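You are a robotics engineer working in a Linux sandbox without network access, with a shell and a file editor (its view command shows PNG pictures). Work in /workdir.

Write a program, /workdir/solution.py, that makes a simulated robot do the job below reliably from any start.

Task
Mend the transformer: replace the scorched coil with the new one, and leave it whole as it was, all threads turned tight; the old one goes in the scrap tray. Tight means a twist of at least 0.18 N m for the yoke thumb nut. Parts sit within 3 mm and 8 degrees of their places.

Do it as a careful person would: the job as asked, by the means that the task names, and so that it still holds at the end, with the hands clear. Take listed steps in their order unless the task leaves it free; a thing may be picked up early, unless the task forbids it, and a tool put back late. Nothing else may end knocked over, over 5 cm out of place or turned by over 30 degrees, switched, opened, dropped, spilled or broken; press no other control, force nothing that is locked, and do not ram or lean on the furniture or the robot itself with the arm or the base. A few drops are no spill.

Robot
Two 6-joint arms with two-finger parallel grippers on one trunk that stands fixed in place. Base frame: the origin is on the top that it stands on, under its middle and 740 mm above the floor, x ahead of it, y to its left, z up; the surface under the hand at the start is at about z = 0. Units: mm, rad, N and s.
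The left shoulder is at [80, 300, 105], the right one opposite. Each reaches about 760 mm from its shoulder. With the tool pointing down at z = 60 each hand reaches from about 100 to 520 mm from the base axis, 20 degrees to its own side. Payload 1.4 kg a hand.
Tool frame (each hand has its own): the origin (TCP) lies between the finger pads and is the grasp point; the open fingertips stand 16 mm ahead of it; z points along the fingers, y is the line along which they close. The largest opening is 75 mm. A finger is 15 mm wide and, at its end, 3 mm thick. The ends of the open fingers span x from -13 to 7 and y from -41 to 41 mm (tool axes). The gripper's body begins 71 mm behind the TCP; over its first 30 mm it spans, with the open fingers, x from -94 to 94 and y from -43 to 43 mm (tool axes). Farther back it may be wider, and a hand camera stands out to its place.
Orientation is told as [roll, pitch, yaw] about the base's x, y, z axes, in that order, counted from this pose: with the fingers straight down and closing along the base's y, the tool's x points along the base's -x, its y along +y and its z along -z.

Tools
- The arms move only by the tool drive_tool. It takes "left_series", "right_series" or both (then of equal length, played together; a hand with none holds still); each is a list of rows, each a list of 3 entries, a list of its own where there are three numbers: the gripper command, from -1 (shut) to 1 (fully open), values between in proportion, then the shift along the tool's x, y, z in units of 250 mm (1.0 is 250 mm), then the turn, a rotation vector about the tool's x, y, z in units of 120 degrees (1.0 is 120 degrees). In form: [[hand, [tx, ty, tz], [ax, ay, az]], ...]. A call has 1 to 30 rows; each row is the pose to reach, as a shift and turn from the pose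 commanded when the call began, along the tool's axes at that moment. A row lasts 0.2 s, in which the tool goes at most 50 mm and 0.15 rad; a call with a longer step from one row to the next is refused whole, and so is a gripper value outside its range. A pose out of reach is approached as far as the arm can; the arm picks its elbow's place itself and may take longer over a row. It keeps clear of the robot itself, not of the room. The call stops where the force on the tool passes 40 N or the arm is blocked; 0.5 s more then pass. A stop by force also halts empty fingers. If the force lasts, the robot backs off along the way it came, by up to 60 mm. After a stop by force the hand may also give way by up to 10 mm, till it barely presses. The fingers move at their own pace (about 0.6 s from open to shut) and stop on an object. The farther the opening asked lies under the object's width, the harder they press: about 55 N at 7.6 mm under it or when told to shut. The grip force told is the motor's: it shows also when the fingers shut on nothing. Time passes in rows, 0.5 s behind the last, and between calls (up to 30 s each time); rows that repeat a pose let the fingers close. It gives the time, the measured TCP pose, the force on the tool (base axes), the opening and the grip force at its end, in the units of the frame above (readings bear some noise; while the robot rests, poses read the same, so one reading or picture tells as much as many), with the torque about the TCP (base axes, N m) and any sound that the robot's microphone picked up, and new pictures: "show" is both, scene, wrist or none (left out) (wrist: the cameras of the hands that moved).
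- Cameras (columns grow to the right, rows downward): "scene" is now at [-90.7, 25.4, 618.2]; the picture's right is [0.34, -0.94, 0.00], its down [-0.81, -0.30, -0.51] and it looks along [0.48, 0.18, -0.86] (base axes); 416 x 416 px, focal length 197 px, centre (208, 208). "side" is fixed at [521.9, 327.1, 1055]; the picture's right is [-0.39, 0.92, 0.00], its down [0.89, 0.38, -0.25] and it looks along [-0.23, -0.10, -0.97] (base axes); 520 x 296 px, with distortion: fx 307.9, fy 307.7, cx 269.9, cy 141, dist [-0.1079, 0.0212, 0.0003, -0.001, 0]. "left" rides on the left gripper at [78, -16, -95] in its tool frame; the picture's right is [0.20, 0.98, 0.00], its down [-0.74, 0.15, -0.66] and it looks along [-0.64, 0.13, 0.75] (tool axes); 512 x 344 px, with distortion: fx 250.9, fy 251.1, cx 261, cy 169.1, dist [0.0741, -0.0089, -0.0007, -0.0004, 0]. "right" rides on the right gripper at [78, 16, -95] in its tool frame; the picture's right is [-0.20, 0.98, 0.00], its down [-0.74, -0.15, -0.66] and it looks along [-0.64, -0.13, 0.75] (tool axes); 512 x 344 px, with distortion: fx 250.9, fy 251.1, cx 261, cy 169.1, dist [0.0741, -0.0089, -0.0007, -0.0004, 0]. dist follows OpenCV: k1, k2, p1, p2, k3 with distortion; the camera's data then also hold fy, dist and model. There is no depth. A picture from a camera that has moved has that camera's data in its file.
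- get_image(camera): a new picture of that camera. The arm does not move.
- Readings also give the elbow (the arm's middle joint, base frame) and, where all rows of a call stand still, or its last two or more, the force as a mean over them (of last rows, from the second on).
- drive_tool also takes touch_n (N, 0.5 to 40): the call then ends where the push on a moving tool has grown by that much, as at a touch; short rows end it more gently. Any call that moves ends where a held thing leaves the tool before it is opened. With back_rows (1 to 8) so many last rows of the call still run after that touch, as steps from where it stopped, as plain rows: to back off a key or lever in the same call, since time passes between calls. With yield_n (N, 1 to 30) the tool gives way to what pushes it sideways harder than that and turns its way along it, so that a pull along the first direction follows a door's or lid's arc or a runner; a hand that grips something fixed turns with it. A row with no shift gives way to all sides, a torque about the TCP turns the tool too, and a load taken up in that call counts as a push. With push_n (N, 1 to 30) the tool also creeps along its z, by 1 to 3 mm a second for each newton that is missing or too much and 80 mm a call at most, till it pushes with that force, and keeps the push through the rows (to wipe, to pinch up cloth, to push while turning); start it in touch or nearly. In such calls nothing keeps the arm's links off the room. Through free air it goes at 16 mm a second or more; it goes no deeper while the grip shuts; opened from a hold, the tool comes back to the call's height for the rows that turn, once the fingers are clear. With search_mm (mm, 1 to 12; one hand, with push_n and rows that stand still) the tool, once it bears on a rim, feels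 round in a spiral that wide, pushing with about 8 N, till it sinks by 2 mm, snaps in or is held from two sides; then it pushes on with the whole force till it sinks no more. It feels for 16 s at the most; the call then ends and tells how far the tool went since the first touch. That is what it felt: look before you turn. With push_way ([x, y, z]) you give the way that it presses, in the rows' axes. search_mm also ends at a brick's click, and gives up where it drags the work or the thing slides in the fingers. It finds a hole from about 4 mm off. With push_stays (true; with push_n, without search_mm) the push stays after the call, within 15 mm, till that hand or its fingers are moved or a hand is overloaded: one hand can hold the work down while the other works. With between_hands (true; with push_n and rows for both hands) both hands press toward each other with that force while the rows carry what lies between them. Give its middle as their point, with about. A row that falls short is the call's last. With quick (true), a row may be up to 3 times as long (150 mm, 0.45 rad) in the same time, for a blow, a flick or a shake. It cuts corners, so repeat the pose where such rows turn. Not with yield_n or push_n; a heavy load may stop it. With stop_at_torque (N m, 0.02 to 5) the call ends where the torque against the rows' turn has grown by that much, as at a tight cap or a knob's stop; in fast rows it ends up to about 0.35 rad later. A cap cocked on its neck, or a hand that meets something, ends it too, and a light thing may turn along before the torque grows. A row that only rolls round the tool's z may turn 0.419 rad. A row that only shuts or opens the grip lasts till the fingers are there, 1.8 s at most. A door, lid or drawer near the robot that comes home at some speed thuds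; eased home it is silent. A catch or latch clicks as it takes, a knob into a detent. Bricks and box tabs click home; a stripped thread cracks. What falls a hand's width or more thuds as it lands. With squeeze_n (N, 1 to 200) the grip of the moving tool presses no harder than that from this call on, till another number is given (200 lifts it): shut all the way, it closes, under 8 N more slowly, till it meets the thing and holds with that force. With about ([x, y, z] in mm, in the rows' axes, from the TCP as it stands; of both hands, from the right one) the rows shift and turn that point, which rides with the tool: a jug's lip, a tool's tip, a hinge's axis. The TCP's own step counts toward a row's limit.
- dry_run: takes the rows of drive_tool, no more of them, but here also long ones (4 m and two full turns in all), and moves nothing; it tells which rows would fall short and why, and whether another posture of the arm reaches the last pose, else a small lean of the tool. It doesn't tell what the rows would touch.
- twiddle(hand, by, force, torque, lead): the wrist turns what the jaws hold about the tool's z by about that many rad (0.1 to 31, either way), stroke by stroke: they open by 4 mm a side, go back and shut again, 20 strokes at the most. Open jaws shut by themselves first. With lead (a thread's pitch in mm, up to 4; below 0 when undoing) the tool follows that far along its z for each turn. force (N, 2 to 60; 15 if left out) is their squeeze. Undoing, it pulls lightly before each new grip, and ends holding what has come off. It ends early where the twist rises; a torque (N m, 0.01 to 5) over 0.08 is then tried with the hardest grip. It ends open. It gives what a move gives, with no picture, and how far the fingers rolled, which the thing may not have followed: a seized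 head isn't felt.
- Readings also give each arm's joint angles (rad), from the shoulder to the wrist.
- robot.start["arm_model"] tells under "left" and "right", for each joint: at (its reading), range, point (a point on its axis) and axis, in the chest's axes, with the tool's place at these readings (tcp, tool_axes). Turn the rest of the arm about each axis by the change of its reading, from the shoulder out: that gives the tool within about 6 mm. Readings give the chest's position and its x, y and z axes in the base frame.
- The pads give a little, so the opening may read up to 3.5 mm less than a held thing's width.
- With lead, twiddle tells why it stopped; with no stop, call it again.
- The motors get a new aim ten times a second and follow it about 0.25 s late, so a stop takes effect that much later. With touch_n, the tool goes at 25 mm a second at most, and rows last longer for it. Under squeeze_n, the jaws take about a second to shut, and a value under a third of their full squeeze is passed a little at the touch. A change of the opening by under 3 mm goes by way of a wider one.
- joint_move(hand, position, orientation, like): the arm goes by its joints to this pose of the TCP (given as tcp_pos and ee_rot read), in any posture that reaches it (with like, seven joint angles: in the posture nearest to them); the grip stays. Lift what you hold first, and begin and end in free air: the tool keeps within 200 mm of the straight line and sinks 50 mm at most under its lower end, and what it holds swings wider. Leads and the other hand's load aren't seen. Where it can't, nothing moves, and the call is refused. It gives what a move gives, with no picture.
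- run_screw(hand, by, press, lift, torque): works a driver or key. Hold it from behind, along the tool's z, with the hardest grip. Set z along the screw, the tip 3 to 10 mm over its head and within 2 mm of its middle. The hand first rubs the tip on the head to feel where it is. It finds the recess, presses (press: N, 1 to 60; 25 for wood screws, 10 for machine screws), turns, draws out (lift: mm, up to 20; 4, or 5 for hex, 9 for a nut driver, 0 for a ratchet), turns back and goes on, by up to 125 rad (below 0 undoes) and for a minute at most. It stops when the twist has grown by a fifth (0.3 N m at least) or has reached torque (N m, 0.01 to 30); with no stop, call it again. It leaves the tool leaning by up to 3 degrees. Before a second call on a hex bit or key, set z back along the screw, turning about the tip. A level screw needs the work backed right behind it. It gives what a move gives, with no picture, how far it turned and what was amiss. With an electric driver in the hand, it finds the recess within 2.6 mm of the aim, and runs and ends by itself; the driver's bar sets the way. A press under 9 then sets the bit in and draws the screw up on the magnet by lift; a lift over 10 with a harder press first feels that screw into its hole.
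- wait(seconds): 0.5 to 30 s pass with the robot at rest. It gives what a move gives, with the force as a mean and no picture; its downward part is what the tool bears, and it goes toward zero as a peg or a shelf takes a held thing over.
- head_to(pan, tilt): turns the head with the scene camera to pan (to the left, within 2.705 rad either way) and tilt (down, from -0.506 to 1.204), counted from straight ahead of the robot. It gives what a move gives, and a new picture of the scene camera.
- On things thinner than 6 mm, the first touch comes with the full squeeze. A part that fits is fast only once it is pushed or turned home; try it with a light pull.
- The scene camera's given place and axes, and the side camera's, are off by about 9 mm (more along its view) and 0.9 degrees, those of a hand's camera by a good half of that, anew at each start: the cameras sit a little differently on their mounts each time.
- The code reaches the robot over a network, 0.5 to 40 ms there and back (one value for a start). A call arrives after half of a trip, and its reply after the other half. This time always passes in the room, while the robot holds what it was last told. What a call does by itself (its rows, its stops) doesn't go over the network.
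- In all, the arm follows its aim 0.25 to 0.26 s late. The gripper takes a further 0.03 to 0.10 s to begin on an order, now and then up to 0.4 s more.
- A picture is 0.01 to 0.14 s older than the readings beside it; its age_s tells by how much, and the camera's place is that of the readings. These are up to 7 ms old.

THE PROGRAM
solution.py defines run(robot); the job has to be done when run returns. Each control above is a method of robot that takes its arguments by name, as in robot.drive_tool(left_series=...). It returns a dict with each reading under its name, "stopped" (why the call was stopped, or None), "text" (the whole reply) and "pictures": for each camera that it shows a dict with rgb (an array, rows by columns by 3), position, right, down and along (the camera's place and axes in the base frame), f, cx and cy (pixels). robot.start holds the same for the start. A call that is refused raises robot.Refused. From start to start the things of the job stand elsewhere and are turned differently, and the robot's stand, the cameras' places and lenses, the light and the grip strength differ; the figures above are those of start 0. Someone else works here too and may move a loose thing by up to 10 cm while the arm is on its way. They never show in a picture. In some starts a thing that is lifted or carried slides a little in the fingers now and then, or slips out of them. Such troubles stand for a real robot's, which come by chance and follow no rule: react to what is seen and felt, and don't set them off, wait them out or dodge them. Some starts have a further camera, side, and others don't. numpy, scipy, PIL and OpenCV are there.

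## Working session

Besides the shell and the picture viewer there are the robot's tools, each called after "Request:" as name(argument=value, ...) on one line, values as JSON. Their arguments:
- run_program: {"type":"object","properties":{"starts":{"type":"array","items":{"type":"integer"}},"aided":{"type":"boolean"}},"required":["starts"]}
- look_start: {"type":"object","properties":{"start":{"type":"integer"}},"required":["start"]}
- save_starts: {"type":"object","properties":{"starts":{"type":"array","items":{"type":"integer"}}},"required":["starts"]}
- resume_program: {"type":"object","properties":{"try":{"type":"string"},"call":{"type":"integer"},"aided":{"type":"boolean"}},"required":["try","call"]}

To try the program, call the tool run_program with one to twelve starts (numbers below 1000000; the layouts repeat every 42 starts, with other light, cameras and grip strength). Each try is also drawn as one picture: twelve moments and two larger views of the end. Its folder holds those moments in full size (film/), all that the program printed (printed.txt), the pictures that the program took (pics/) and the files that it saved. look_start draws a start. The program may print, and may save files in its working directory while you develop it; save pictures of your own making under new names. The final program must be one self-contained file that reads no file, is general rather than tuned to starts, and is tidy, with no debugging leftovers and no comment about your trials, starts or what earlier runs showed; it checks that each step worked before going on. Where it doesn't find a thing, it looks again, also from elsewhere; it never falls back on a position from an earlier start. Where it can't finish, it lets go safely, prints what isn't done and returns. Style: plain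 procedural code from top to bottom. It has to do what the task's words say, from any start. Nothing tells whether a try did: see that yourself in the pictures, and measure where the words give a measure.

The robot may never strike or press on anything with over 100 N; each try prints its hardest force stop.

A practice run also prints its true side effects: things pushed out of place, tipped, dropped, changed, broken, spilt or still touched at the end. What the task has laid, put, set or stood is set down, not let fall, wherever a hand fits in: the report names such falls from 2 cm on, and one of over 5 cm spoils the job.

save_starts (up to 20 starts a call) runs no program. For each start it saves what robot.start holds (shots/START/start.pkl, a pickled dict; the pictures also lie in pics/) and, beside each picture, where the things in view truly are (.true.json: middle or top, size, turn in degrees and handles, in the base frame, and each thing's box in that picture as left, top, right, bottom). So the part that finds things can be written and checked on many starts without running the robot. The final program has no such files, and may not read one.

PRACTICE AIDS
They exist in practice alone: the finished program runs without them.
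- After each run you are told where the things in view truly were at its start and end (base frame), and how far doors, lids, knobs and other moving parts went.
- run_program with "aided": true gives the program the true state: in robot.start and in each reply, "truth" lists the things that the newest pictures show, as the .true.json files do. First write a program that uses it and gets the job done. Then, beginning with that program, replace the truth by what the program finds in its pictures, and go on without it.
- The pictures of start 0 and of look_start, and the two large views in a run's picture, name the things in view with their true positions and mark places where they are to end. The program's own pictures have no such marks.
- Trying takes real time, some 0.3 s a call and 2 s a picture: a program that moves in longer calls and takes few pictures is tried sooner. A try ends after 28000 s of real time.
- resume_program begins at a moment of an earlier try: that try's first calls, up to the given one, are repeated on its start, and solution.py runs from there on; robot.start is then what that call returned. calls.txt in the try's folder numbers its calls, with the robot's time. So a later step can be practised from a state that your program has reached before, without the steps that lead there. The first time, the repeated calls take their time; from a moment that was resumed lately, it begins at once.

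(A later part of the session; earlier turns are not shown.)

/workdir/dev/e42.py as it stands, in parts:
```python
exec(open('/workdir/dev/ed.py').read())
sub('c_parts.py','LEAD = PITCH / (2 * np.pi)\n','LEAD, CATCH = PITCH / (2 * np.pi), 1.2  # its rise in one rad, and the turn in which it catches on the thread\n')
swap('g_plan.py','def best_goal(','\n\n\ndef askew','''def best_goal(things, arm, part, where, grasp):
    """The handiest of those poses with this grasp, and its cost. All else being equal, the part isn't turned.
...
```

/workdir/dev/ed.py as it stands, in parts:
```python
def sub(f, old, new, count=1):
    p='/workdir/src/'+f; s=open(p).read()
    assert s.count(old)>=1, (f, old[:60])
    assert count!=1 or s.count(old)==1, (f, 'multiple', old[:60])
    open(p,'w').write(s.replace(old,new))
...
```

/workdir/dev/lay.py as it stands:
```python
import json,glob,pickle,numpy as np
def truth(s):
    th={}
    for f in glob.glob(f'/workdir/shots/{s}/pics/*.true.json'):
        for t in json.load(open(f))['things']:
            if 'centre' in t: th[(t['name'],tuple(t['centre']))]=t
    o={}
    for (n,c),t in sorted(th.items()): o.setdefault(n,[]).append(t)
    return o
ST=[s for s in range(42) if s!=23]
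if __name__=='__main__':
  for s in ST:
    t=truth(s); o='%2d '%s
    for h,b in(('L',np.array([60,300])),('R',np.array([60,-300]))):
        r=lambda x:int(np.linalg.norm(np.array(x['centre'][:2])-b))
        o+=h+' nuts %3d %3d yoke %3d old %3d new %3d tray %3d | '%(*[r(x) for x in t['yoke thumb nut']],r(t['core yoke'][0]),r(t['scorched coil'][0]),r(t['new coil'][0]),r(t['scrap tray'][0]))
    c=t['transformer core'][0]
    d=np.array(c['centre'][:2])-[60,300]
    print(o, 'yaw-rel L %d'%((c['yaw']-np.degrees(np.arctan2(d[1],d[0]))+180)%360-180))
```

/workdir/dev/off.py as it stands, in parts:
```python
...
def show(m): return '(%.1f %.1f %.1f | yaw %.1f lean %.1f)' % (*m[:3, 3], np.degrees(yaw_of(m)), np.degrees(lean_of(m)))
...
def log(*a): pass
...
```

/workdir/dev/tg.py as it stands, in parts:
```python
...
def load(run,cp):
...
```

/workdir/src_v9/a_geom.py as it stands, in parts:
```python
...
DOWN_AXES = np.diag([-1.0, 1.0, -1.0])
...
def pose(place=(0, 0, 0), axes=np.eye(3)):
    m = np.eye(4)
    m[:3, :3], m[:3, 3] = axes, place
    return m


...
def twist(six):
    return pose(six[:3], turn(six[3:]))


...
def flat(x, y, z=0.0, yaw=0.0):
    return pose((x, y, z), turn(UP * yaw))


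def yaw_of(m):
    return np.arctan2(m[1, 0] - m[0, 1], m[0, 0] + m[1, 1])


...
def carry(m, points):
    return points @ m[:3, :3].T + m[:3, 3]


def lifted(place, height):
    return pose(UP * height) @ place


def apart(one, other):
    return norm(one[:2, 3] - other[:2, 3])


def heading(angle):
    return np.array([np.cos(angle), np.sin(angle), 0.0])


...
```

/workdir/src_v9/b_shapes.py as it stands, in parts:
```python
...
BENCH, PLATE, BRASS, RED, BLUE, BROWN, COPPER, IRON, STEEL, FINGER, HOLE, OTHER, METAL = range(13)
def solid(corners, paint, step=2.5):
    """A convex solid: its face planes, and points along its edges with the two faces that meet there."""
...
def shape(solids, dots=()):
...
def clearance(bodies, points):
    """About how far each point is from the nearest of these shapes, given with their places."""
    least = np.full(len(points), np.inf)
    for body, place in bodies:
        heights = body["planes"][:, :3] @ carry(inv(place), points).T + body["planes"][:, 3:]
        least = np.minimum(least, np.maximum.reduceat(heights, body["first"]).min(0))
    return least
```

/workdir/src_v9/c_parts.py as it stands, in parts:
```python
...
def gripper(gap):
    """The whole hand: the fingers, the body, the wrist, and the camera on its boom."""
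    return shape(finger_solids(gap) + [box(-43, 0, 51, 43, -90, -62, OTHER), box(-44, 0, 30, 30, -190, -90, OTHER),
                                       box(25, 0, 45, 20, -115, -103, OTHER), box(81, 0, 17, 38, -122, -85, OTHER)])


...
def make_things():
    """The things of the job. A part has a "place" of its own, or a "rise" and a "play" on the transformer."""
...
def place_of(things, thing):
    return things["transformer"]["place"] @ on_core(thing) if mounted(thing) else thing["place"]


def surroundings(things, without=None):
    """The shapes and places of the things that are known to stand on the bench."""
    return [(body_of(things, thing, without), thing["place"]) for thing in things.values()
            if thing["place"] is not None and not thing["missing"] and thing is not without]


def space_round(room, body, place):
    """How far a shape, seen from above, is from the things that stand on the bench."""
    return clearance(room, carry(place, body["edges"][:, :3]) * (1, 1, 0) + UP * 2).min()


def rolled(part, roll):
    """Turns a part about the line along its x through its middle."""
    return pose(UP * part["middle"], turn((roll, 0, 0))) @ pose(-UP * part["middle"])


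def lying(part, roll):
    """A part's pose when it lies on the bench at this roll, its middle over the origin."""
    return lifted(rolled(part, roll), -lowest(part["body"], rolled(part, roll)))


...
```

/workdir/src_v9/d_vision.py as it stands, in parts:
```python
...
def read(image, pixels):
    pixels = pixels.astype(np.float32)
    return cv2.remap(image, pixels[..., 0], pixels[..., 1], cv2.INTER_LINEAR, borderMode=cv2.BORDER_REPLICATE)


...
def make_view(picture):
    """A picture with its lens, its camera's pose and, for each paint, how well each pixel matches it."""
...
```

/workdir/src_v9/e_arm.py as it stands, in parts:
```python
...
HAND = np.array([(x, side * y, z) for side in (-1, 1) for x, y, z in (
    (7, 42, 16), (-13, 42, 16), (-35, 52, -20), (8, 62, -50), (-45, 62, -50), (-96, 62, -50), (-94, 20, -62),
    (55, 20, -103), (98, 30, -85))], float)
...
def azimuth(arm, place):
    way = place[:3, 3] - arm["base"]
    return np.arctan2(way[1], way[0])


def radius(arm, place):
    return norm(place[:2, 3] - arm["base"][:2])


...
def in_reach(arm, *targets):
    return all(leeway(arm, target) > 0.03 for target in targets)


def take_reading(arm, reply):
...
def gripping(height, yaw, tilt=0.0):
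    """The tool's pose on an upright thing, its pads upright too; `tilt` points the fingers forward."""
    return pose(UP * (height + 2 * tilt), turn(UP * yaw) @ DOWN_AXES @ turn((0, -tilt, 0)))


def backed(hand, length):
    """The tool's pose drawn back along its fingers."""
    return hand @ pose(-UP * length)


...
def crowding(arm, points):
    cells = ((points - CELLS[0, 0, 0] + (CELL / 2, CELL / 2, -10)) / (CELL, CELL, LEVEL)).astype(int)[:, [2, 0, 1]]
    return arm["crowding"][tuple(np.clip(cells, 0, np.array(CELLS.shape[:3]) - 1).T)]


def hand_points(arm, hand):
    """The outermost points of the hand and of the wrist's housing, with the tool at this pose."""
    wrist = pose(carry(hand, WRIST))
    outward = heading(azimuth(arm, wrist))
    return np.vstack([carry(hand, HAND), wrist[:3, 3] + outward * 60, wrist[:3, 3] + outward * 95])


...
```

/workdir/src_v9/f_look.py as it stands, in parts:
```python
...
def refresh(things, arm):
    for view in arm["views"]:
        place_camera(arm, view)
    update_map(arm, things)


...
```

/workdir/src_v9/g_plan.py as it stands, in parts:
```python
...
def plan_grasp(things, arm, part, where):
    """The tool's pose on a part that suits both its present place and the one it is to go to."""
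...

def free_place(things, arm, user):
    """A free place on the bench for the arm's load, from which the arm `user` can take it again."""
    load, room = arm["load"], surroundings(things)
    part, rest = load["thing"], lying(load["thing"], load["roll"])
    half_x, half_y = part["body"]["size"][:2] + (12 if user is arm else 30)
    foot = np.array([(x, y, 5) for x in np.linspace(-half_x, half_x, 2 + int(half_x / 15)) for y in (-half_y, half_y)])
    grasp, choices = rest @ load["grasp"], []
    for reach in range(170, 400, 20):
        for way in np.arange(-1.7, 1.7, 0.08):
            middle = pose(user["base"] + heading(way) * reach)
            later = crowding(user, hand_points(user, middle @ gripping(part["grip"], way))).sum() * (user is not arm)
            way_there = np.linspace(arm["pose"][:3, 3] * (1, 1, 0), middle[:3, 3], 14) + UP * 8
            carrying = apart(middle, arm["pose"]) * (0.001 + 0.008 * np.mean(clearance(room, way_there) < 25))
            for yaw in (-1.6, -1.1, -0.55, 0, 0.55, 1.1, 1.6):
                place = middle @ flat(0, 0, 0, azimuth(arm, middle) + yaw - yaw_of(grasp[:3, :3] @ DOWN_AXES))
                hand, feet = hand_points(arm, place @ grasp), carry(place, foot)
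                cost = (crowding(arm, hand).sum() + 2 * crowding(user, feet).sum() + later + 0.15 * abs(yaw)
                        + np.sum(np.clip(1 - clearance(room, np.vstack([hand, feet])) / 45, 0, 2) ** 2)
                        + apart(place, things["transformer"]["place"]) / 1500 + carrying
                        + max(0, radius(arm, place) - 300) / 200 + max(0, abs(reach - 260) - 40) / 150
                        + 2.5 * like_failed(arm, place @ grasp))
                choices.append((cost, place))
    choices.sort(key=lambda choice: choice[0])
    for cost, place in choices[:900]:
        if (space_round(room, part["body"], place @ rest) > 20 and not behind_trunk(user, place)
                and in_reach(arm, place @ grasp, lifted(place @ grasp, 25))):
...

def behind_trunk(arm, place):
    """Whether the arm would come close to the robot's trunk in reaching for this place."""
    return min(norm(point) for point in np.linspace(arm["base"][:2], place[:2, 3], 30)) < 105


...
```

View /workdir/dev/m.png

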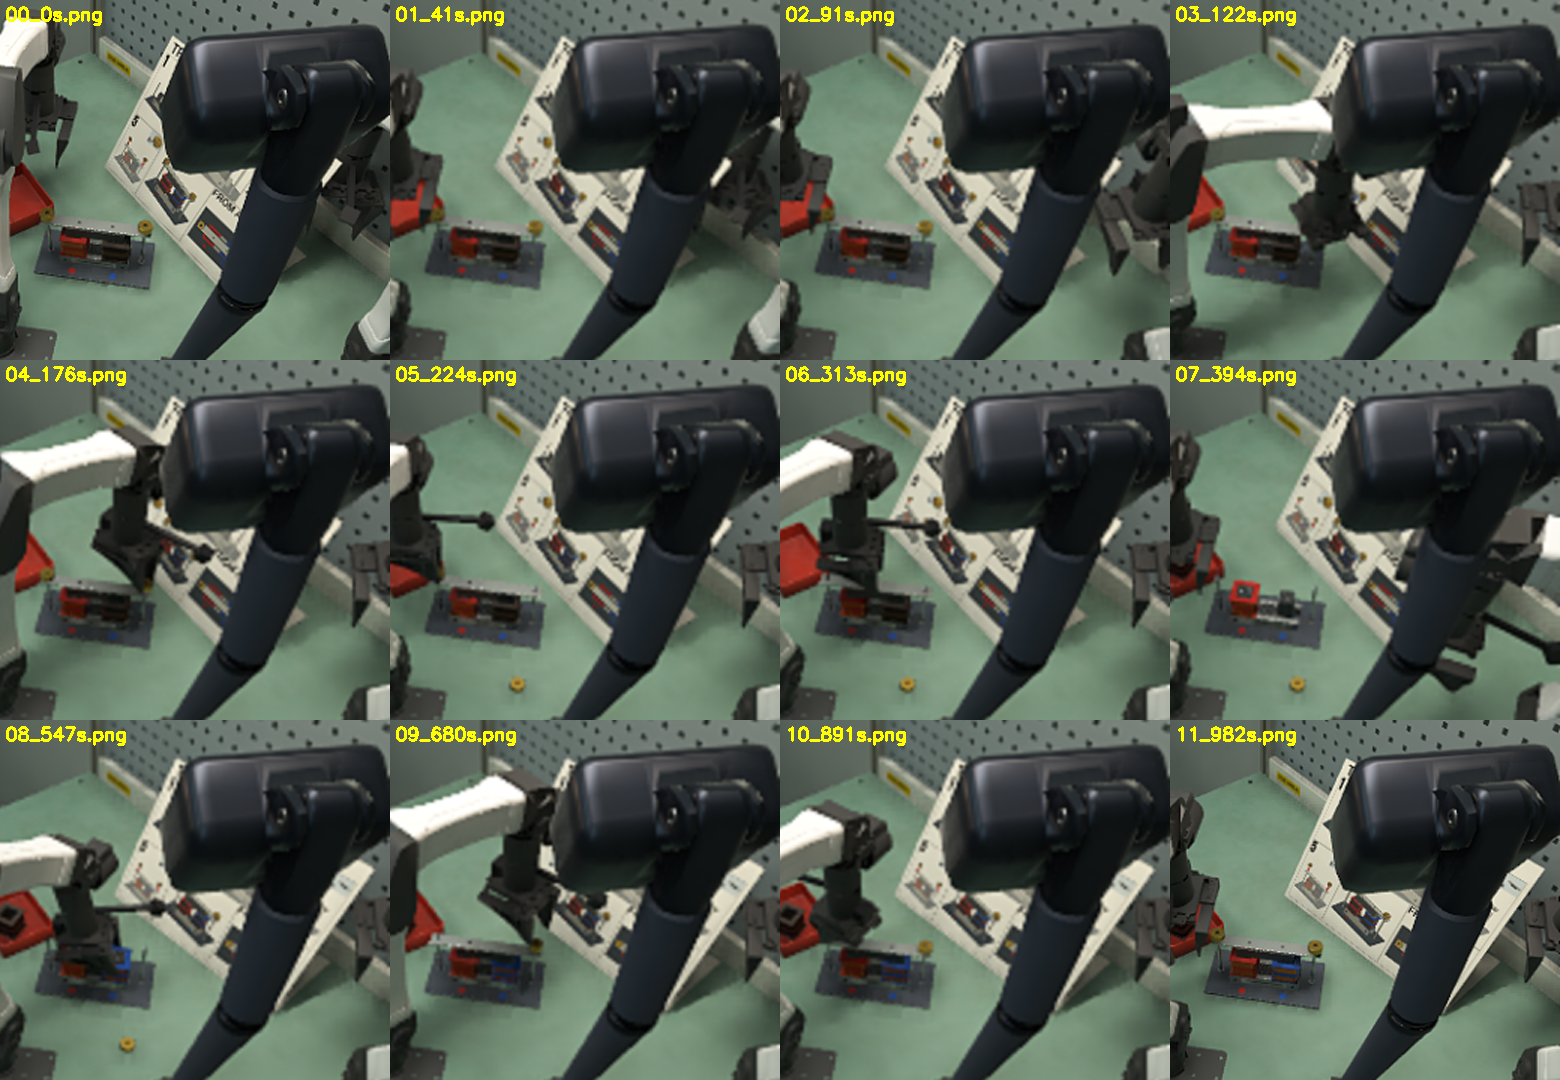

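```bash
cd /workdir && cat dev/off.py | head -40; sed -n '/^#18[0-9] /,/^#203/p' runs/054_start483/log.txt | cut -c1-200 | tail -42; ls runs/054_start483/cp_* ; cat > dev/lf.py <<'E'
import json,glob,numpy as np
for f in sorted(glob.glob('/workdir/runs/053_start441/pics/*_right.json')):
    d=json.load(open(f)); print(f.split('/')[-1], np.round(d['position']), np.round(d['along'],2))
E
python3 dev/lf.py; sed -n 170,215p runs/053_start441/calls.txt | tr '\n' ';'
```

```text
import pickle,sys,time,glob,os,types
sys.path.insert(0,'/workdir/dev')
for f in sorted(glob.glob('/workdir/src/[a-h]_*.py')): exec(compile(open(f).read(),f,'exec'))
np.set_printoptions(precision=2,suppress=True,linewidth=200)
import lay
ST=lay.ST
def start_of(s): return pickle.load(open(f'/workdir/shots/{s}/start.pkl','rb'))
def arms_of(st):
    r=types.SimpleNamespace(start=st); return make_arms(r)
def tp(t): return flat(*t['centre'][:2],t['foot_top_z'][0],np.radians(t['yaw']))
def show(m): return '(%.1f %.1f %.1f | yaw %.1f lean %.1f)' % (*m[:3, 3], np.degrees(yaw_of(m)), np.degrees(lean_of(m)))
def six(v): return '[%.1f %.1f %.1f | %.1f %.1f %.1f]' % (*v[:3], *np.degrees(v[3:]))
def log(*a): pass
def overlay(*a): pass
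def draw(view,items,k=1,gam=0.7):
    im=cv2.resize((255*(view['rgb'][:,:,::-1]/255.)**gam).astype(np.uint8),None,fx=k,fy=k,interpolation=cv2.INTER_CUBIC)
    back=inv(view['camera'])
    for (body,place),col in zip(items,[(0,255,255),(255,0,255),(255,255,0),(0,255,0)]*3):
        others=view.get('fingers',[])+[(b,back@p) for b,p in items if p is not place]
        uv=(project(view,carry(back@place,outline(view,body,back@place,others)[0]))+.5)*k-.5
        for u in uv: cv2.circle(im,(int(round(u[0]*4)),int(round(u[1]*4))),3,col,-1,cv2.LINE_AA,2)
    return im
def grid(ims,cols,out='/workdir/dev/m.png'):
    H=max(i.shape[0] for i in ims);W=max(i.shape[1] for i in ims)
    ims=[cv2.copyMakeBorder(i,0,H-i.shape[0],0,W-i.shape[1],0) for i in ims]
    while len(ims)%cols: ims.append(ims[0]*0)
    cv2.imwrite(out,np.vstack([np.hstack(ims[i:i+cols]) for i in range(0,len(ims),cols)]))
#180 dry_run right 28 {} t None p None None F None T None gap None None ['every row is in reach']
   dry (8.2 -114.8 37.5 | yaw 163.9 lean 55.0) every row is in reach
rescue new coil 30.48 lean 0.0 -> -0.04 hand (8.2 -114.8 37.5 | yaw 163.9 lean 55.0) scraping 0.58
#181 drive_tool right 7 {'show': 'none'} t 389.8 p [60.6, -112.5, 157.9] [0.023, -0.09, 1.562] F [-0.9, -2.0, -2.1] T [0.01, 0.08, 0.05] gap 71.8 0.1 []
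#182 drive_tool right 1 {'show': 'wrist'} t 390.5 p [60.6, -112.5, 158.0] [0.023, -0.09, 1.562] F [-0.8, -1.9, -2.2] T [0.0, 0.06, 0.05] gap 71.8 0.0 []
  watch new coil 0.77 (-6.7 -111.1 2.0 | yaw 73.8 lean 0.4) [ 0.65  9.57 26.63 66.02 16.9   4.66]
#183 drive_tool right 17 {'show': 'none'} t 394.8 p [74.7, -125.0, 77.0] [0.124, -0.93, 2.622] F [-2.6, 2.0, 0.5] T [-0.22, 0.0, -0.15] gap 71.8 0.1 []
#184 drive_tool right 1 {'show': 'wrist'} t 395.6 p [74.7, -125.1, 77.0] [0.124, -0.93, 2.622] F [-3.6, 1.6, 0.2] T [-0.2, 0.05, -0.15] gap 71.8 0.0 []
  watch new coil 0.77 (-7.3 -114.7 1.6 | yaw 73.7 lean 0.4) [ 0.65  9.57 26.63 66.02 16.9   4.66]
#185 drive_tool right 4 {'show': 'none'} t 397.1 p [51.1, -113.8, 63.5] [-0.07, -0.941, 2.866] F [-1.0, 3.1, 1.1] T [-0.42, 0.08, -0.3] gap 71.8 0.0 []
#186 drive_tool right 1 {'show': 'wrist'} t 397.9 p [51.1, -113.9, 63.5] [-0.07, -0.941, 2.866] F [-0.5, 2.8, 0.5] T [-0.4, 0.1, -0.29] gap 71.8 0.0 []
  watch new coil 0.78 (-6.7 -113.6 0.7 | yaw 71.8 lean 0.9) [ 0.65  9.57 26.63 66.02 16.9   4.66]
#187 drive_tool right 6 {'show': 'none'} t 400.1 p [18.9, -96.6, 43.9] [-0.203, -0.951, 2.999] F [1.2, 0.2, 0.9] T [-0.06, -0.09, -0.02] gap 71.8 0.0 []
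#188 drive_tool right 1 {'show': 'wrist'} t 400.8 p [18.8, -96.7, 43.9] [-0.203, -0.951, 3.0] F [1.2, 1.1, 0.6] T [-0.03, -0.09, 0.0] gap 71.8 0.1 []
  watch new coil 0.72 (-6.5 -114.0 -0.2 | yaw 72.4 lean 0.3) [ 0.65  9.57 26.63 66.02 16.9   4.66]
#189 drive_tool right 3 {'show': 'none'} t 402.3 p [18.5, -97.2, 43.0] [-0.203, -0.962, 3.007] F [-1.2, -1.9, -1.3] T [0.01, -0.06, 0.0] gap 71.8 0.1 []
#190 drive_tool right 1 {'show': 'none'} t 403.7 p [17.6, -98.1, 43.1] [-0.196, -0.961, 3.006] F [-1.6, -0.7, -0.8] T [0.13, 0.07, 0.01] gap 49.8 56.4 []
#191 drive_tool right 3 {'show': 'none'} t 404.8 p [18.7, -97.7, 48.4] [-0.188, -0.956, 2.999] F [0.0, -0.4, -3.1] T [0.1, 0.02, 0.01] gap 49.8 56.4 []
#192 drive_tool right 16 {'show': 'none'} t 409.1 p [78.1, -126.3, 79.1] [0.093, -0.922, 2.634] F [-3.8, 1.4, -2.8] T [-0.15, 0.03, -0.18] gap 49.8 56.0 []
free place new coil 5.24 (137.6 20.5 0.0 | yaw 17.9 lean 0.0)
#193 drive_tool right 30 {'show': 'none'} t 417.3 p [150.0, 12.1, 185.8] [-0.1, -0.955, 1.976] F [0.6, 2.4, -0.1] T [-0.08, -0.03, -0.04] gap 49.8 56.3 []
#194 drive_tool right 2 {'show': 'none'} t 418.2 p [149.7, 12.0, 185.0] [-0.098, -0.953, 1.975] F [1.0, 2.4, -0.2] T [-0.05, -0.06, -0.03] gap 49.8 55.8 []
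#195 drive_tool right 1 {'show': 'wrist'} t 418.9 p [149.7, 11.9, 184.9] [-0.098, -0.953, 1.975] F [0.6, 2.6, -0.9] T [0.0, -0.03, -0.05] gap 49.8 56.2 []
  load 0.74 slid [0.7 -0.2 -0.7 | -0.1 0.3 -0.1]
#196 drive_tool right 7 {'show': 'none'} t 421.4 p [146.5, 16.8, 113.6] [-0.092, -0.976, 1.969] F [0.1, 0.0, 0.5] T [-0.07, -0.05, 0.0] gap 49.8 55.8 []
#197 drive_tool right 5 {'show': 'none'} t 423.0 p [151.8, 18.2, 73.6] [-0.117, -0.979, 1.984] F [-2.1, -0.1, 0.2] T [-0.05, -0.02, -0.07] gap 49.8 55.9 []
#198 drive_tool right 6 {'show': 'none'} t 424.7 p [150.1, 26.0, 59.8] [-0.141, -1.019, 2.016] F [0.0, -1.9, 1.8] T [-0.11, 0.02, -0.03] gap 49.8 56.3 []
set down new coil (137.0 23.8 3.0 | yaw 18.1 lean 1.1) 1.6
#199 drive_tool right 1 {'show': 'none'} t 425.4 p [150.0, 25.9, 60.0] [-0.142, -1.019, 2.019] F [0.2, -0.4, -1.3] T [0.07, 0.05, 0.02] gap 49.8 56.2 []
#200 drive_tool right 1 {'show': 'none'} t 426.6 p [150.0, 25.5, 59.8] [-0.136, -1.019, 2.014] F [-1.4, -2.0, -1.3] T [0.02, 0.0, -0.02] gap 59.7 0.1 []
#201 drive_tool right 5 {'show': 'none'} t 428.1 p [160.2, -1.8, 79.2] [-0.148, -1.012, 2.033] F [-0.9, 1.0, -1.8] T [0.0, 0.0, -0.04] gap 59.7 0.1 []
#202 drive_tool right 30 {'show': 'none'} t 434.9 p [220.6, -297.6, 175.9] [0.014, -0.26, 0.016] F [0.6, 1.4, -0.4] T [-0.03, 0.05, 0.04] gap 59.7 0.1 []
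#203 drive_tool right 3 {'show': 'none'} t 436.0 p [220.6, -297.6, 175.9] [0.014, -0.26, 0.016] F [0.3, -0.1, 0.2] T [0.01, 0.03, 0.04] gap 59.7 0.2 []
runs/054_start483/cp_120.pkl
runs/054_start483/cp_138.pkl
runs/054_start483/cp_159.pkl
runs/054_start483/cp_242.pkl
runs/054_start483/cp_289.pkl
runs/054_start483/cp_34.pkl
runs/054_start483/cp_367.pkl
runs/054_start483/cp_424.pkl
runs/054_start483/cp_452.pkl
runs/054_start483/cp_496.pkl
runs/054_start483/cp_77.pkl
000_right.json [ 221. -225.  216.] [ 0.64 -0.14 -0.75]
034_right.json [ 166. -184.  261.] [ 0.22 -0.62 -0.76]
036_right.json [ 119. -214.  253.] [ 0.62 -0.37 -0.69]
039_right.json [ 104. -270.  247.] [ 0.75  0.1  -0.65]
041_right.json [  77. -251.  250.] [ 0.58  0.51 -0.64]
044_right.json [  88. -228.  246.] [ 0.14  0.75 -0.65]
198_right.json [  16. -223.  249.] [-0.1   0.79 -0.61]
219_right.json [ -78. -240.  211.] [ 0.35  0.87 -0.34]
221_right.json [ -80. -239.  156.] [ 0.35  0.87 -0.34]
223_right.json [ -75. -225.  129.] [ 0.36  0.87 -0.34]
225_right.json [ -68. -204.   94.] [ 0.36  0.88 -0.32]
232_right.json [ 100. -115.  223.] [ 0.4   0.86 -0.31]
170 400.4 s dry_run;171 400.5 s dry_run;172 400.7 s dry_run;173 400.8 s dry_run;174 401.0 s dry_run;175 401.1 s dry_run;176 401.3 s dry_run;177 401.4 s dry_run;178 401.5 s dry_run;179 401.5 s dry_run;180 401.6 s dry_run;181 401.7 s dry_run;182 401.9 s dry_run;183 402.0 s dry_run;184 405.6 s drive_tool;185 406.3 s drive_tool;186 408.7 s drive_tool;187 409.4 s drive_tool;188 411.3 s drive_tool;189 412.0 s drive_tool;190 414.1 s drive_tool;191 414.8 s drive_tool;192 416.4 s drive_tool;193 417.9 s drive_tool;194 419.0 s drive_tool;195 422.8 s drive_tool;196 428.6 s drive_tool;197 429.3 s drive_tool;198 432.0 s drive_tool;199 433.5 s drive_tool;200 435.3 s drive_tool;201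 436.0 s drive_tool;202 436.9 s drive_tool;203 438.4 s drive_tool;204 443.4 s drive_tool;205 447.6 s drive_tool;206 448.4 s drive_tool;207 454.2 s drive_tool;208 455.0 s drive_tool;209 460.5 s drive_tool;210 461.2 s drive_tool;211 475.9 s drive_tool;212 476.6 s drive_tool;213 481.6 s drive_tool;214 482.3 s drive_tool;215 489.6 s drive_tool;
```

```bash
cd /workdir && cat > dev/lf.py <<'E'
exec(open('/workdir/dev/off.py').read())
def wedge(t):
    a,b,h=t['size']; a/=2;b/=2
    return shape([solid([(s*a,y,z) for s in(-1,1) for y,z in((-b,0),(b,0),(b,h))],OTHER)]), flat(*t['centre'][:2],0,np.radians(t['yaw']))
run=sys.argv[1]
L=pickle.load(open(f'/workdir/runs/{run}/log.pkl','rb'))
t=[t for l in L for t in l['r'].get('truth',[]) if t['name']=='leaflet'][0]
W=wedge(t); print(carry(W[1],np.array([[210,-96,0],[210,96,265],[-210,-96,0]])))
def rd(r,h): return pose(r[h+'_tcp_pos'],Rotation.from_euler('xyz',r[h+'_ee_rot']).as_matrix()@DOWN_AXES)
last={}
G=gripper(60)['edges'][::3,:3]
for l in L:
    if l['name']!='drive_tool': continue
    h='left' if 'left_series' in l['kw'] else 'right'
    if h in last:
        ps=[last[h]@twist(np.r_[np.array(r[1])*250,np.array(r[2])*2*np.pi/3]) for r in l['kw'][h+'_series']]
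        cs=[clearance([W],carry(p,np.vstack([HAND,G]))) for p in ps]
        m=min(c.min() for c in cs)
        if m<float(sys.argv[2]):
            k=int(np.argmin([c.min() for c in cs])); print(l['n'],h,round(m),'row',k,'of',len(ps),np.vstack([HAND,G])[cs[k].argmin()],show(ps[k]@pose(axes=DOWN_AXES)))
            if len(sys.argv)>3 and l['n']==int(sys.argv[3]):
                for p,c in zip(ps,cs): print('     ',show(p@pose(axes=DOWN_AXES)),round(c.min()),np.vstack([HAND,G])[c.argmin()])
    for hh in('left','right'): last[hh]=rd(l['r'],hh)
E
python3 dev/lf.py 054_start483 15 202; python3 dev/lf.py 054_start441 15
```

```text
[[ 205.7  -101.18    0.  ]
 [ 334.18 -243.86  265.  ]
 [ 517.82  179.86    0.  ]]
22 right -36 row 0 of 1 [-35.  52. -20.] (298.9 -241.4 120.1 | yaw -0.1 lean 0.5)
23 right -31 row 0 of 10 [-36.68  40.81 -23.75] (300.4 -241.0 138.1 | yaw -0.1 lean 0.5)
183 right 10 row 14 of 17 [  98.   -34.2 -122. ] (73.4 -118.6 82.9 | yaw 160.7 lean 52.0)
185 right 11 row 1 of 4 [  96.79  -38.   -122.  ] (59.2 -115.3 67.5 | yaw 161.1 lean 53.7)
192 right 7 row 11 of 16 [  96.79  -38.   -122.  ] (68.1 -117.9 73.2 | yaw 160.5 lean 53.6)
197 right 10 row 3 of 5 [  98.   -38.  -118.3] (151.4 17.3 75.2 | yaw 110.5 lean 56.7)
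198 right -2 row 4 of 6 [  98.   -38.  -118.3] (148.6 20.0 49.9 | yaw 110.2 lean 56.8)
199 right 5 row 0 of 1 [  98.   -34.2 -122. ] (151.2 24.3 61.9 | yaw 110.8 lean 58.1)
200 right 4 row 0 of 1 [  98.   -34.2 -122. ] (150.0 25.9 60.0 | yaw 111.1 lean 58.7)
201 right -5 row 3 of 5 [  98.   -34.2 -122. ] (161.6 -1.8 83.4 | yaw 111.6 lean 58.8)
202 right 10 row 23 of 30 [-96. -62. -50.] (205.0 -231.8 169.4 | yaw 36.6 lean 11.6)
      (162.0 2.3 105.9 | yaw 112.2 lean 58.3) 11 [  98.   -34.2 -122. ]
      (162.5 2.9 133.5 | yaw 112.2 lean 58.3) 27 [  98.   -34.2 -122. ]
      (160.9 0.6 161.6 | yaw 112.2 lean 58.3) 43 [  98.   -34.2 -122. ]
      (157.2 -4.7 189.7 | yaw 112.2 lean 58.3) 59 [  98.   -34.2 -122. ]
      (146.9 -12.4 178.1 | yaw 109.9 lean 53.1) 60 [  98.   -38.  -118.3]
      (137.7 -22.3 168.8 | yaw 108.4 lean 48.0) 61 [  98.   -38.  -118.3]
      (129.1 -34.3 161.9 | yaw 107.3 lean 42.9) 62 [  98.   -38.  -118.3]
      (121.3 -47.7 156.3 | yaw 106.7 lean 37.7) 65 [ 98.  -38.  -88.7]
      (114.6 -62.5 152.2 | yaw 106.3 lean 32.3) 65 [ 98.  -38.  -88.7]
      (109.3 -78.2 149.8 | yaw 106.3 lean 26.9) 72 [ 94.36 -38.   -85.  ]
      (105.3 -94.7 149.2 | yaw 106.6 lean 21.4) 81 [ 87.07 -38.   -85.  ]
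      (102.8 -111.6 150.4 | yaw 107.2 lean 15.9) 89 [ 79.79 -38.   -85.  ]
      (101.9 -128.6 153.5 | yaw 108.1 lean 10.3) 95 [ 72.5 -38.  -85. ]
      (102.5 -145.2 158.6 | yaw 109.3 lean 5.0) 96 [  7. -42.  16.]
      (116.9 -149.7 161.0 | yaw 101.6 lean 6.4) 83 [  7. -42.  16.]
      (129.9 -154.4 161.8 | yaw 94.4 lean 7.2) 71 [  7. -42.  16.]
      (141.9 -161.2 162.6 | yaw 87.2 lean 7.7) 61 [  7. -42.  16.]
      (153.3 -169.0 163.5 | yaw 79.9 lean 8.2) 56 [-13. -42.  16.]
      (164.0 -177.6 164.4 | yaw 72.7 lean 8.8) 47 [-13. -42.  16.]
      (174.0 -187.0 165.3 | yaw 65.5 lean 9.3) 50 [-20.1  -35.35  -4.65]
      (183.1 -197.3 166.3 | yaw 58.2 lean 9.9) 37 [-35. -52. -20.]
      (191.4 -208.2 167.3 | yaw 51.0 lean 10.4) 37 [-45.94 -44.4  -32.97]
      (198.7 -219.7 168.3 | yaw 43.8 lean 11.0) 25 [-96. -62. -50.]
      (205.0 -231.8 169.4 | yaw 36.6 lean 11.6) 10 [-96. -62. -50.]
      (210.4 -244.3 170.5 | yaw 29.3 lean 12.2) 18 [-96.   -31.56 -51.22]
      (214.7 -257.2 171.6 | yaw 22.1 lean 12.8) 26 [-94.    -3.79 -62.  ]
      (217.9 -270.5 172.7 | yaw 14.9 lean 13.5) 27 [-94.    18.97 -62.  ]
      (220.1 -284.0 173.9 | yaw 7.7 lean 14.1) 20 [-96.    45.43 -50.5 ]
      (221.2 -297.7 175.2 | yaw 0.4 lean 14.7) 19 [-96.  62. -50.]
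      (221.2 -297.7 175.2 | yaw 0.4 lean 14.7) 19 [-96.  62. -50.]
[[ 205.7  -101.18    0.  ]
 [ 334.18 -243.86  265.  ]
 [ 517.82  179.86    0.  ]]
22 right -36 row 0 of 1 [-35.  52. -20.] (299.0 -241.6 121.2 | yaw -0.5 lean 0.3)
23 right -31 row 0 of 10 [-35.  52. -20.] (300.6 -241.6 138.6 | yaw -0.5 lean 0.3)
34 right 15 row 8 of 17 [-96. -62. -50.] (193.1 -223.2 168.6 | yaw 34.3 lean 10.3)
```

```bash
cd /workdir && cat > dev/lg.py <<'E'
exec(open('/workdir/dev/off.py').read())
def wedge(t):
    a,b,h=t['size']; a/=2;b/=2
    return shape([solid([(s*a,y,z) for s in(-1,1) for y,z in((-b,0),(b,0),(b,h))],OTHER)]), flat(*t['centre'][:2],0,np.radians(t['yaw']))
run,n=sys.argv[1],int(sys.argv[2])
L=pickle.load(open(f'/workdir/runs/{run}/log.pkl','rb'))
t=[t for l in L for t in l['r'].get('truth',[]) if t['name']=='leaflet'][0]
W=wedge(t)
things,arms,k=pickle.load(open(f'/workdir/runs/{run}/cp_{n}.pkl','rb'))
fresh=make_things()
for name,t in things.items(): t.update({key:v for key,v in fresh[name].items() if key not in ('place','rise','missing','fallen','play','tight') or key not in t})
for a in arms:
    for v in a['views']:
        w=make_view(dict(rgb=v['rgb'],position=(0,0,0),right=(1,0,0),down=(0,1,0),along=(0,0,1),f=1,cx=0,cy=0)); v['paint'],v['rgb']=w['paint'],w['rgb']
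user,arm=arms
part=things['new coil']
hand=pose((8.2,-114.8,37.5)); 
def rd(r,h): return pose(r[h+'_tcp_pos'],Rotation.from_euler('xyz',r[h+'_ee_rot']).as_matrix()@DOWN_AXES)
r=[l for l in L if l['n']==192][0]['r']; take_reading(arm,r)
part['place']=flat(-6.5,-114,0,np.radians(72.4)); part['fallen']=True
globals()['admitted']=lambda *a: True
r190=[l for l in L if l['n']==190][0]['r']; take_reading(arm,r190); grasp=inv(part['place'])@arm['pose']; print('grasp',show(grasp@pose(axes=DOWN_AXES)))
take_reading(arm,r)
arm['load']=dict(thing=part,where='bench',grasp=grasp,roll=0.0,rescued=True,in_hand=inv(grasp)); part['place']=None
refresh(things,arm); refresh(things,user)
G=gripper(60)['edges'][::3,:3]
load, room = arm["load"], surroundings(things)
rest=lying(part,0.0); grasp=rest@grasp
half_x, half_y = part["body"]["size"][:2] + 30
foot = np.array([(x, y, 5) for x in np.linspace(-half_x, half_x, 2 + int(half_x / 15)) for y in (-half_y, half_y)])
rows=[]
for reach in range(170, 400, 20):
    for way in np.arange(-1.7, 1.7, 0.08):
        middle = pose(user["base"] + heading(way) * reach)
        if radius(arm,middle)>480: continue
        later = crowding(user, hand_points(user, middle @ gripping(part["grip"], way))).sum()
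        for yaw in (-1.6, -1.1, -0.55, 0, 0.55, 1.1, 1.6):
            place = middle @ flat(0, 0, 0, azimuth(arm, middle) + yaw - yaw_of(grasp[:3, :3] @ DOWN_AXES))
            hand, feet = hand_points(arm, place @ grasp), carry(place, foot)
            ch=crowding(arm,hand)
            rest_=(2 * crowding(user, feet).sum() + later + 0.15 * abs(yaw)+ np.sum(np.clip(1 - clearance(room, np.vstack([hand, feet])) / 45, 0, 2) ** 2)+ apart(place, things["transformer"]["place"]) / 1500+ max(0, radius(arm, place) - 300) / 200 + max(0, abs(reach - 260) - 40) / 150)
            rows.append((ch.sum()+rest_,ch.sum(),ch.max(),rest_,yaw,place))
rows.sort(key=lambda r:r[0]); c=0
for tot,cs,cm,re,yaw,place in rows:
    if space_round(room, part["body"], place @ rest) > 20 and not behind_trunk(user, place) and in_reach(arm, place @ grasp, lifted(place @ grasp, 25)):
        print(round(tot,2),'hand sum %.2f max %.2f rest %.2f yaw'%(cs,cm,re),yaw,show(place),'leaflet',round(clearance([W],carry(place@grasp,np.vstack([HAND,G]))).min()),'backed',round(clearance([W],carry(backed(place@grasp,35),np.vstack([HAND,G]))).min()))
        c+=1
        if c>16: break
im=np.hstack([cv2.resize(np.uint8(255-255*a['crowding'][k][10:80,50:130][::-1,::-1]),None,fx=5,fy=5,interpolation=cv2.INTER_NEAREST) for a in (arm,) for k in (0,1,3)]); cv2.imwrite('/workdir/dev/m.png',im)
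E
python3 dev/lg.py 054_start483 159
```

```text
grasp (11.0 -20.7 33.4 | yaw 92.7 lean 54.5)
5.6 hand sum 0.79 max 0.17 rest 4.81 yaw 0 (165.7 166.7 0.0 | yaw -15.4 lean 0.0) leaflet 86 backed 86
5.72 hand sum 1.05 max 0.21 rest 4.67 yaw 0 (154.7 158.7 0.0 | yaw -14.4 lean 0.0) leaflet 85 backed 85
5.95 hand sum 0.98 max 0.16 rest 4.98 yaw 0 (131.0 145.4 0.0 | yaw -11.7 lean 0.0) leaflet 86 backed 85
6.12 hand sum 1.14 max 0.20 rest 4.98 yaw 0.55 (118.4 140.3 0.0 | yaw 21.3 lean 0.0) leaflet 61 backed 51
6.17 hand sum 1.10 max 0.20 rest 5.07 yaw 0 (143.1 151.6 0.0 | yaw -13.1 lean 0.0) leaflet 85 backed 85
6.54 hand sum 0.67 max 0.16 rest 5.87 yaw 0 (165.8 142.1 0.0 | yaw -16.1 lean 0.0) leaflet 72 backed 72
6.76 hand sum 1.39 max 0.20 rest 5.37 yaw 0.55 (131.0 145.4 0.0 | yaw 19.8 lean 0.0) leaflet 57 backed 48
6.97 hand sum 1.50 max 0.39 rest 5.47 yaw -0.55 (154.7 158.7 0.0 | yaw -45.9 lean 0.0) leaflet 141 backed 153
7.01 hand sum 1.41 max 0.21 rest 5.61 yaw -0.55 (165.7 166.7 0.0 | yaw -47.0 lean 0.0) leaflet 142 backed 154
7.06 hand sum 1.40 max 0.65 rest 5.66 yaw 0.55 (159.7 27.6 0.0 | yaw 11.9 lean 0.0) leaflet -16 backed -12
7.09 hand sum 1.34 max 0.22 rest 5.75 yaw 0.55 (143.1 151.6 0.0 | yaw 18.4 lean 0.0) leaflet 55 backed 46
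7.09 hand sum 0.93 max 0.21 rest 6.16 yaw -0.55 (165.8 142.1 0.0 | yaw -47.7 lean 0.0) leaflet 129 backed 141
7.58 hand sum 0.98 max 0.20 rest 6.60 yaw 0.55 (105.5 136.1 0.0 | yaw 22.9 lean 0.0) leaflet 65 backed 55
7.86 hand sum 1.10 max 0.22 rest 6.76 yaw 0.55 (154.7 158.7 0.0 | yaw 17.2 lean 0.0) leaflet 53 backed 45
8.1 hand sum 0.72 max 0.18 rest 7.38 yaw -0.55 (197.8 0.1 0.0 | yaw -58.9 lean 0.0) leaflet 36 backed 53
8.23 hand sum 0.75 max 0.14 rest 7.48 yaw 0.55 (165.7 166.7 0.0 | yaw 16.1 lean 0.0) leaflet 53 backed 44
8.58 hand sum 4.79 max 0.95 rest 3.79 yaw -1.1 (131.0 145.4 0.0 | yaw -74.8 lean 0.0) leaflet 166 backed 189
```

```bash
cd /workdir && python3 - <<'E'
s=open('/workdir/dev/lg.py').read()
s=s.replace("take_reading(arm,r)\narm['load']","take_reading(arm,r); take_reading(user,r); print(arm['offset']*1000)\ngrasp=rolled(part,-np.radians(55))@gripping(part['grip']+9,np.pi/2) if len(sys.argv)>3 else grasp; print(show(grasp@pose(axes=DOWN_AXES)))\narm['load']")
s=s.replace("c>16","c>24")
open('/workdir/dev/lg.py','w').write(s)
E
python3 dev/lg.py 054_start483 159; grep -n "free place\|^rescue\|^grasp new" runs/054_start441/log.txt runs/054_start483/log.txt | cut -c1-200; for r in runs/051_* runs/048_* runs/045_*; do echo $r $(grep "free place" $r/log.txt | awk '{for(i=1;i<=NF;i++) if($i ~ /^\(/) {print $(i-1)}}' | tr '\n' ' '); done
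```

```text
grasp (11.0 -20.7 33.4 | yaw 92.7 lean 54.5)
[-0.02 15.21 20.76 18.29 24.97 -5.67]
(11.0 -20.7 33.4 | yaw 92.7 lean 54.5)
5.64 hand sum 0.83 max 0.17 rest 4.81 yaw 0 (165.7 166.7 0.0 | yaw -15.4 lean 0.0) leaflet 86 backed 86
5.75 hand sum 1.08 max 0.21 rest 4.67 yaw 0 (154.7 158.7 0.0 | yaw -14.4 lean 0.0) leaflet 85 backed 85
5.96 hand sum 0.99 max 0.17 rest 4.98 yaw 0 (131.0 145.4 0.0 | yaw -11.7 lean 0.0) leaflet 86 backed 85
6.15 hand sum 1.17 max 0.20 rest 4.98 yaw 0.55 (118.4 140.3 0.0 | yaw 21.3 lean 0.0) leaflet 61 backed 51
6.19 hand sum 1.12 max 0.20 rest 5.07 yaw 0 (143.1 151.6 0.0 | yaw -13.1 lean 0.0) leaflet 85 backed 85
6.56 hand sum 0.69 max 0.16 rest 5.87 yaw 0 (165.8 142.1 0.0 | yaw -16.1 lean 0.0) leaflet 72 backed 72
6.79 hand sum 1.43 max 0.21 rest 5.37 yaw 0.55 (131.0 145.4 0.0 | yaw 19.8 lean 0.0) leaflet 57 backed 48
6.98 hand sum 1.51 max 0.39 rest 5.47 yaw -0.55 (154.7 158.7 0.0 | yaw -45.9 lean 0.0) leaflet 141 backed 153
7.04 hand sum 1.43 max 0.21 rest 5.61 yaw -0.55 (165.7 166.7 0.0 | yaw -47.0 lean 0.0) leaflet 142 backed 154
7.06 hand sum 1.40 max 0.65 rest 5.66 yaw 0.55 (159.7 27.6 0.0 | yaw 11.9 lean 0.0) leaflet -16 backed -12
7.1 hand sum 0.94 max 0.21 rest 6.16 yaw -0.55 (165.8 142.1 0.0 | yaw -47.7 lean 0.0) leaflet 129 backed 141
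7.13 hand sum 1.39 max 0.22 rest 5.75 yaw 0.55 (143.1 151.6 0.0 | yaw 18.4 lean 0.0) leaflet 55 backed 46
7.6 hand sum 1.00 max 0.20 rest 6.60 yaw 0.55 (105.5 136.1 0.0 | yaw 22.9 lean 0.0) leaflet 65 backed 55
7.92 hand sum 1.15 max 0.22 rest 6.76 yaw 0.55 (154.7 158.7 0.0 | yaw 17.2 lean 0.0) leaflet 53 backed 45
8.1 hand sum 0.72 max 0.18 rest 7.38 yaw -0.55 (197.8 0.1 0.0 | yaw -58.9 lean 0.0) leaflet 36 backed 53
8.3 hand sum 0.82 max 0.16 rest 7.48 yaw 0.55 (165.7 166.7 0.0 | yaw 16.1 lean 0.0) leaflet 53 backed 44
8.59 hand sum 4.80 max 0.95 rest 3.79 yaw -1.1 (131.0 145.4 0.0 | yaw -74.8 lean 0.0) leaflet 166 backed 189
8.62 hand sum 4.02 max 0.90 rest 4.60 yaw -1.1 (143.1 151.6 0.0 | yaw -76.1 lean 0.0) leaflet 164 backed 187
8.87 hand sum 1.15 max 0.38 rest 7.72 yaw 0.55 (92.2 133.0 0.0 | yaw 24.6 lean 0.0) leaflet 70 backed 60
8.98 hand sum 1.03 max 0.20 rest 7.96 yaw 1.1 (143.1 151.6 0.0 | yaw 49.9 lean 0.0) leaflet 54 backed 44
9.26 hand sum 3.44 max 0.80 rest 5.82 yaw -1.1 (154.7 158.7 0.0 | yaw -77.4 lean 0.0) leaflet 162 backed 186
9.51 hand sum 1.08 max 0.23 rest 8.43 yaw 1.1 (165.8 142.1 0.0 | yaw 46.9 lean 0.0) leaflet 36 backed 25
9.54 hand sum 5.67 max 0.96 rest 3.87 yaw -1.1 (118.4 140.3 0.0 | yaw -73.3 lean 0.0) leaflet 169 backed 191
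9.72 hand sum 3.85 max 0.96 rest 5.87 yaw 1.1 (166.5 8.8 0.0 | yaw 41.3 lean 0.0) leaflet -32 backed -49
9.89 hand sum 1.35 max 0.36 rest 8.54 yaw 1.1 (154.7 158.7 0.0 | yaw 48.7 lean 0.0) leaflet 52 backed 41
runs/054_start441/log.txt:167:free place first nut 1.31 (139.0 84.1 0.0 | yaw -117.6 lean 0.0)
runs/054_start441/log.txt:256:free place second nut 1.0 (235.9 448.3 0.0 | yaw -41.0 lean 0.0)
runs/054_start441/log.txt:285:free place yoke 3.53 (280.4 518.1 0.0 | yaw -166.8 lean 0.0)
runs/054_start441/log.txt:337:grasp new coil bench 17.38 yaw -1.57 tilt 0.4
runs/054_start441/log.txt:342:rescue new coil 12.78 lean 0.0 -> 0.0 hand (6.0 -114.4 39.7 | yaw 164.0 lean 48.1) scraping 0.0
runs/054_start441/log.txt:359:free place new coil 3.25 (173.4 -9.8 0.0 | yaw -52.9 lean 0.0)
runs/054_start441/log.txt:395:grasp new coil transformer 2.99 yaw 1.57 tilt 0.2
runs/054_start483/log.txt:173:free place first nut 1.31 (139.0 83.9 0.0 | yaw -118.0 lean 0.0)
runs/054_start483/log.txt:230:free place second nut 0.91 (251.2 461.0 0.0 | yaw -41.1 lean 0.0)
runs/054_start483/log.txt:258:free place yoke 4.15 (294.6 532.0 0.0 | yaw -166.8 lean 0.0)
runs/054_start483/log.txt:310:grasp new coil bench 16.94 yaw -1.57 tilt 0.4
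runs/054_start483/log.txt:345:rescue new coil 30.48 lean 0.0 -> -0.04 hand (8.2 -114.8 37.5 | yaw 163.9 lean 55.0) scraping 0.58
runs/054_start483/log.txt:362:free place new coil 5.24 (137.6 20.5 0.0 | yaw 17.9 lean 0.0)
runs/054_start483/log.txt:399:grasp new coil transformer 2.58 yaw -1.57 tilt 0.3
runs/051_start312 0.85 1.13 2.95
runs/051_start320 1.18 1.08 2.33
runs/051_start321 1.88 0.85 0.35 2.53 4.17
runs/051_start322 0.93 1.06 2.25
runs/051_start323 0.94 1.11 1.92 1.1
runs/051_start324 1.56 1.18 2.61
runs/051_start325 1.62 0.64 2.5
runs/051_start326 1.56 0.96 1.88
runs/051_start329 0.97 0.63 2.04
runs/051_start332 0.77 0.92 1.63 1.48
runs/048_start304 1.01 1.23 2.93
runs/048_start309 1.33 1.13 2.15
runs/048_start310 1.57 0.82 2.02 5.03
runs/048_start311 1.75 0.89 2.89
runs/048_start312 0.89 1.04 2.72 3.44
runs/048_start313 1.28 1.19 2.24 1.22
runs/048_start314 1.6 1.12 1.91 1.58
runs/048_start315 1.39 0.9 3.94 2.85 3.41 3.55 1.47
runs/048_start316 1.18 1.53 3.53
runs/048_start318 1.1 1.37 2.88
runs/045_start234 1.13 1.49 2.98
runs/045_start245 1.06 0.63 2.02
runs/045_start246 0.96 1.01 2.04 1.23
runs/045_start247 0.82 0.65 2.61 2.64
runs/045_start249 0.93 1.13 1.98
runs/045_start250 1.96 1.34 3.35
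```

```bash
cd /workdir && python3 - <<'E'
exec(open('/workdir/dev/ed.py').read())
sub('g_plan.py','''                cost = (crowding(arm, hand).sum() + 2 * crowding(user, feet).sum() + later + 0.15 * abs(yaw)
''','''                crowded = crowding(arm, hand)
                cost = (crowded.sum() + 12 * max(0, crowded.max() - 0.3)
                        + 2 * crowding(user, feet).sum() + later + 0.15 * abs(yaw)
''')
E
cat > dev/lh.py <<'E'
exec(open('/workdir/dev/off.py').read())
new_free=free_place
src=open('/workdir/src_v9/g_plan.py').read(); a=src.index('def free_place'); exec(src[a:src.index('def behind_trunk')]); old_free=free_place
for run in sys.argv[1:]:
    cps=sorted(int(f.split('cp_')[1][:-4]) for f in glob.glob(f'/workdir/runs/{run}/cp_*.pkl'))
    for n,name in ((cps[0],'first nut'),(cps[2],'yoke')):
        things,arms,k=pickle.load(open(f'/workdir/runs/{run}/cp_{n}.pkl','rb'))
        fresh=make_things()
        for nm,t in things.items(): t.update({key:v for key,v in fresh[nm].items() if key not in ('place','rise','missing','fallen','play','tight') or key not in t})
        arm=arms[0]; part=things[name]
        for v in arm['views']:
            w=make_view(dict(rgb=v['rgb'],position=(0,0,0),right=(1,0,0),down=(0,1,0),along=(0,0,1),f=1,cx=0,cy=0)); v['paint'],v['rgb']=w['paint'],w['rgb']
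        grasp=plan_grasp(things,arm,part,'bench') if name=='yoke' else gripping(part['grip'],0,0)
        arm['pose']=lifted(place_of(things,part)@grasp,30)
        arm['load']=dict(thing=part,where='bench',grasp=grasp,roll=0.0,rescued=False,in_hand=inv(grasp)); part.update(place=None,rise=None)
        refresh(things,arm)
        o,w=old_free(things,arm,arm),new_free(things,arm,arm)
        print(run,name,'same' if np.allclose(o,w) else show(o)+' -> '+show(w), round(float(crowding(arm,hand_points(arm,o@grasp)).max()),2),flush=True)
E
python3 dev/lh.py 051_start312 051_start320 051_start321 051_start323 051_start325 054_start483 & python3 dev/lh.py 051_start322 051_start324 051_start326 051_start329 051_start332; wait
```

```text
051_start312 first nut same 0.01
051_start322 first nut same 0.0
051_start312 yoke same 0.11
051_start322 yoke same 0.0
051_start320 first nut same 0.01
051_start324 first nut same 0.01
051_start320 yoke same 0.0
051_start324 yoke same 0.0
051_start321 first nut same 0.15
051_start326 first nut same 0.08
051_start321 yoke same 0.01
051_start326 yoke same 0.01
051_start323 first nut same 0.01
051_start329 first nut same 0.01
051_start323 yoke same 0.11
051_start329 yoke same 0.04
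051_start325 first nut same 0.03
051_start332 first nut same 0.02
051_start325 yoke same 0.0
051_start332 yoke same 0.01
054_start483 first nut same 0.05
054_start483 yoke same 0.15
```

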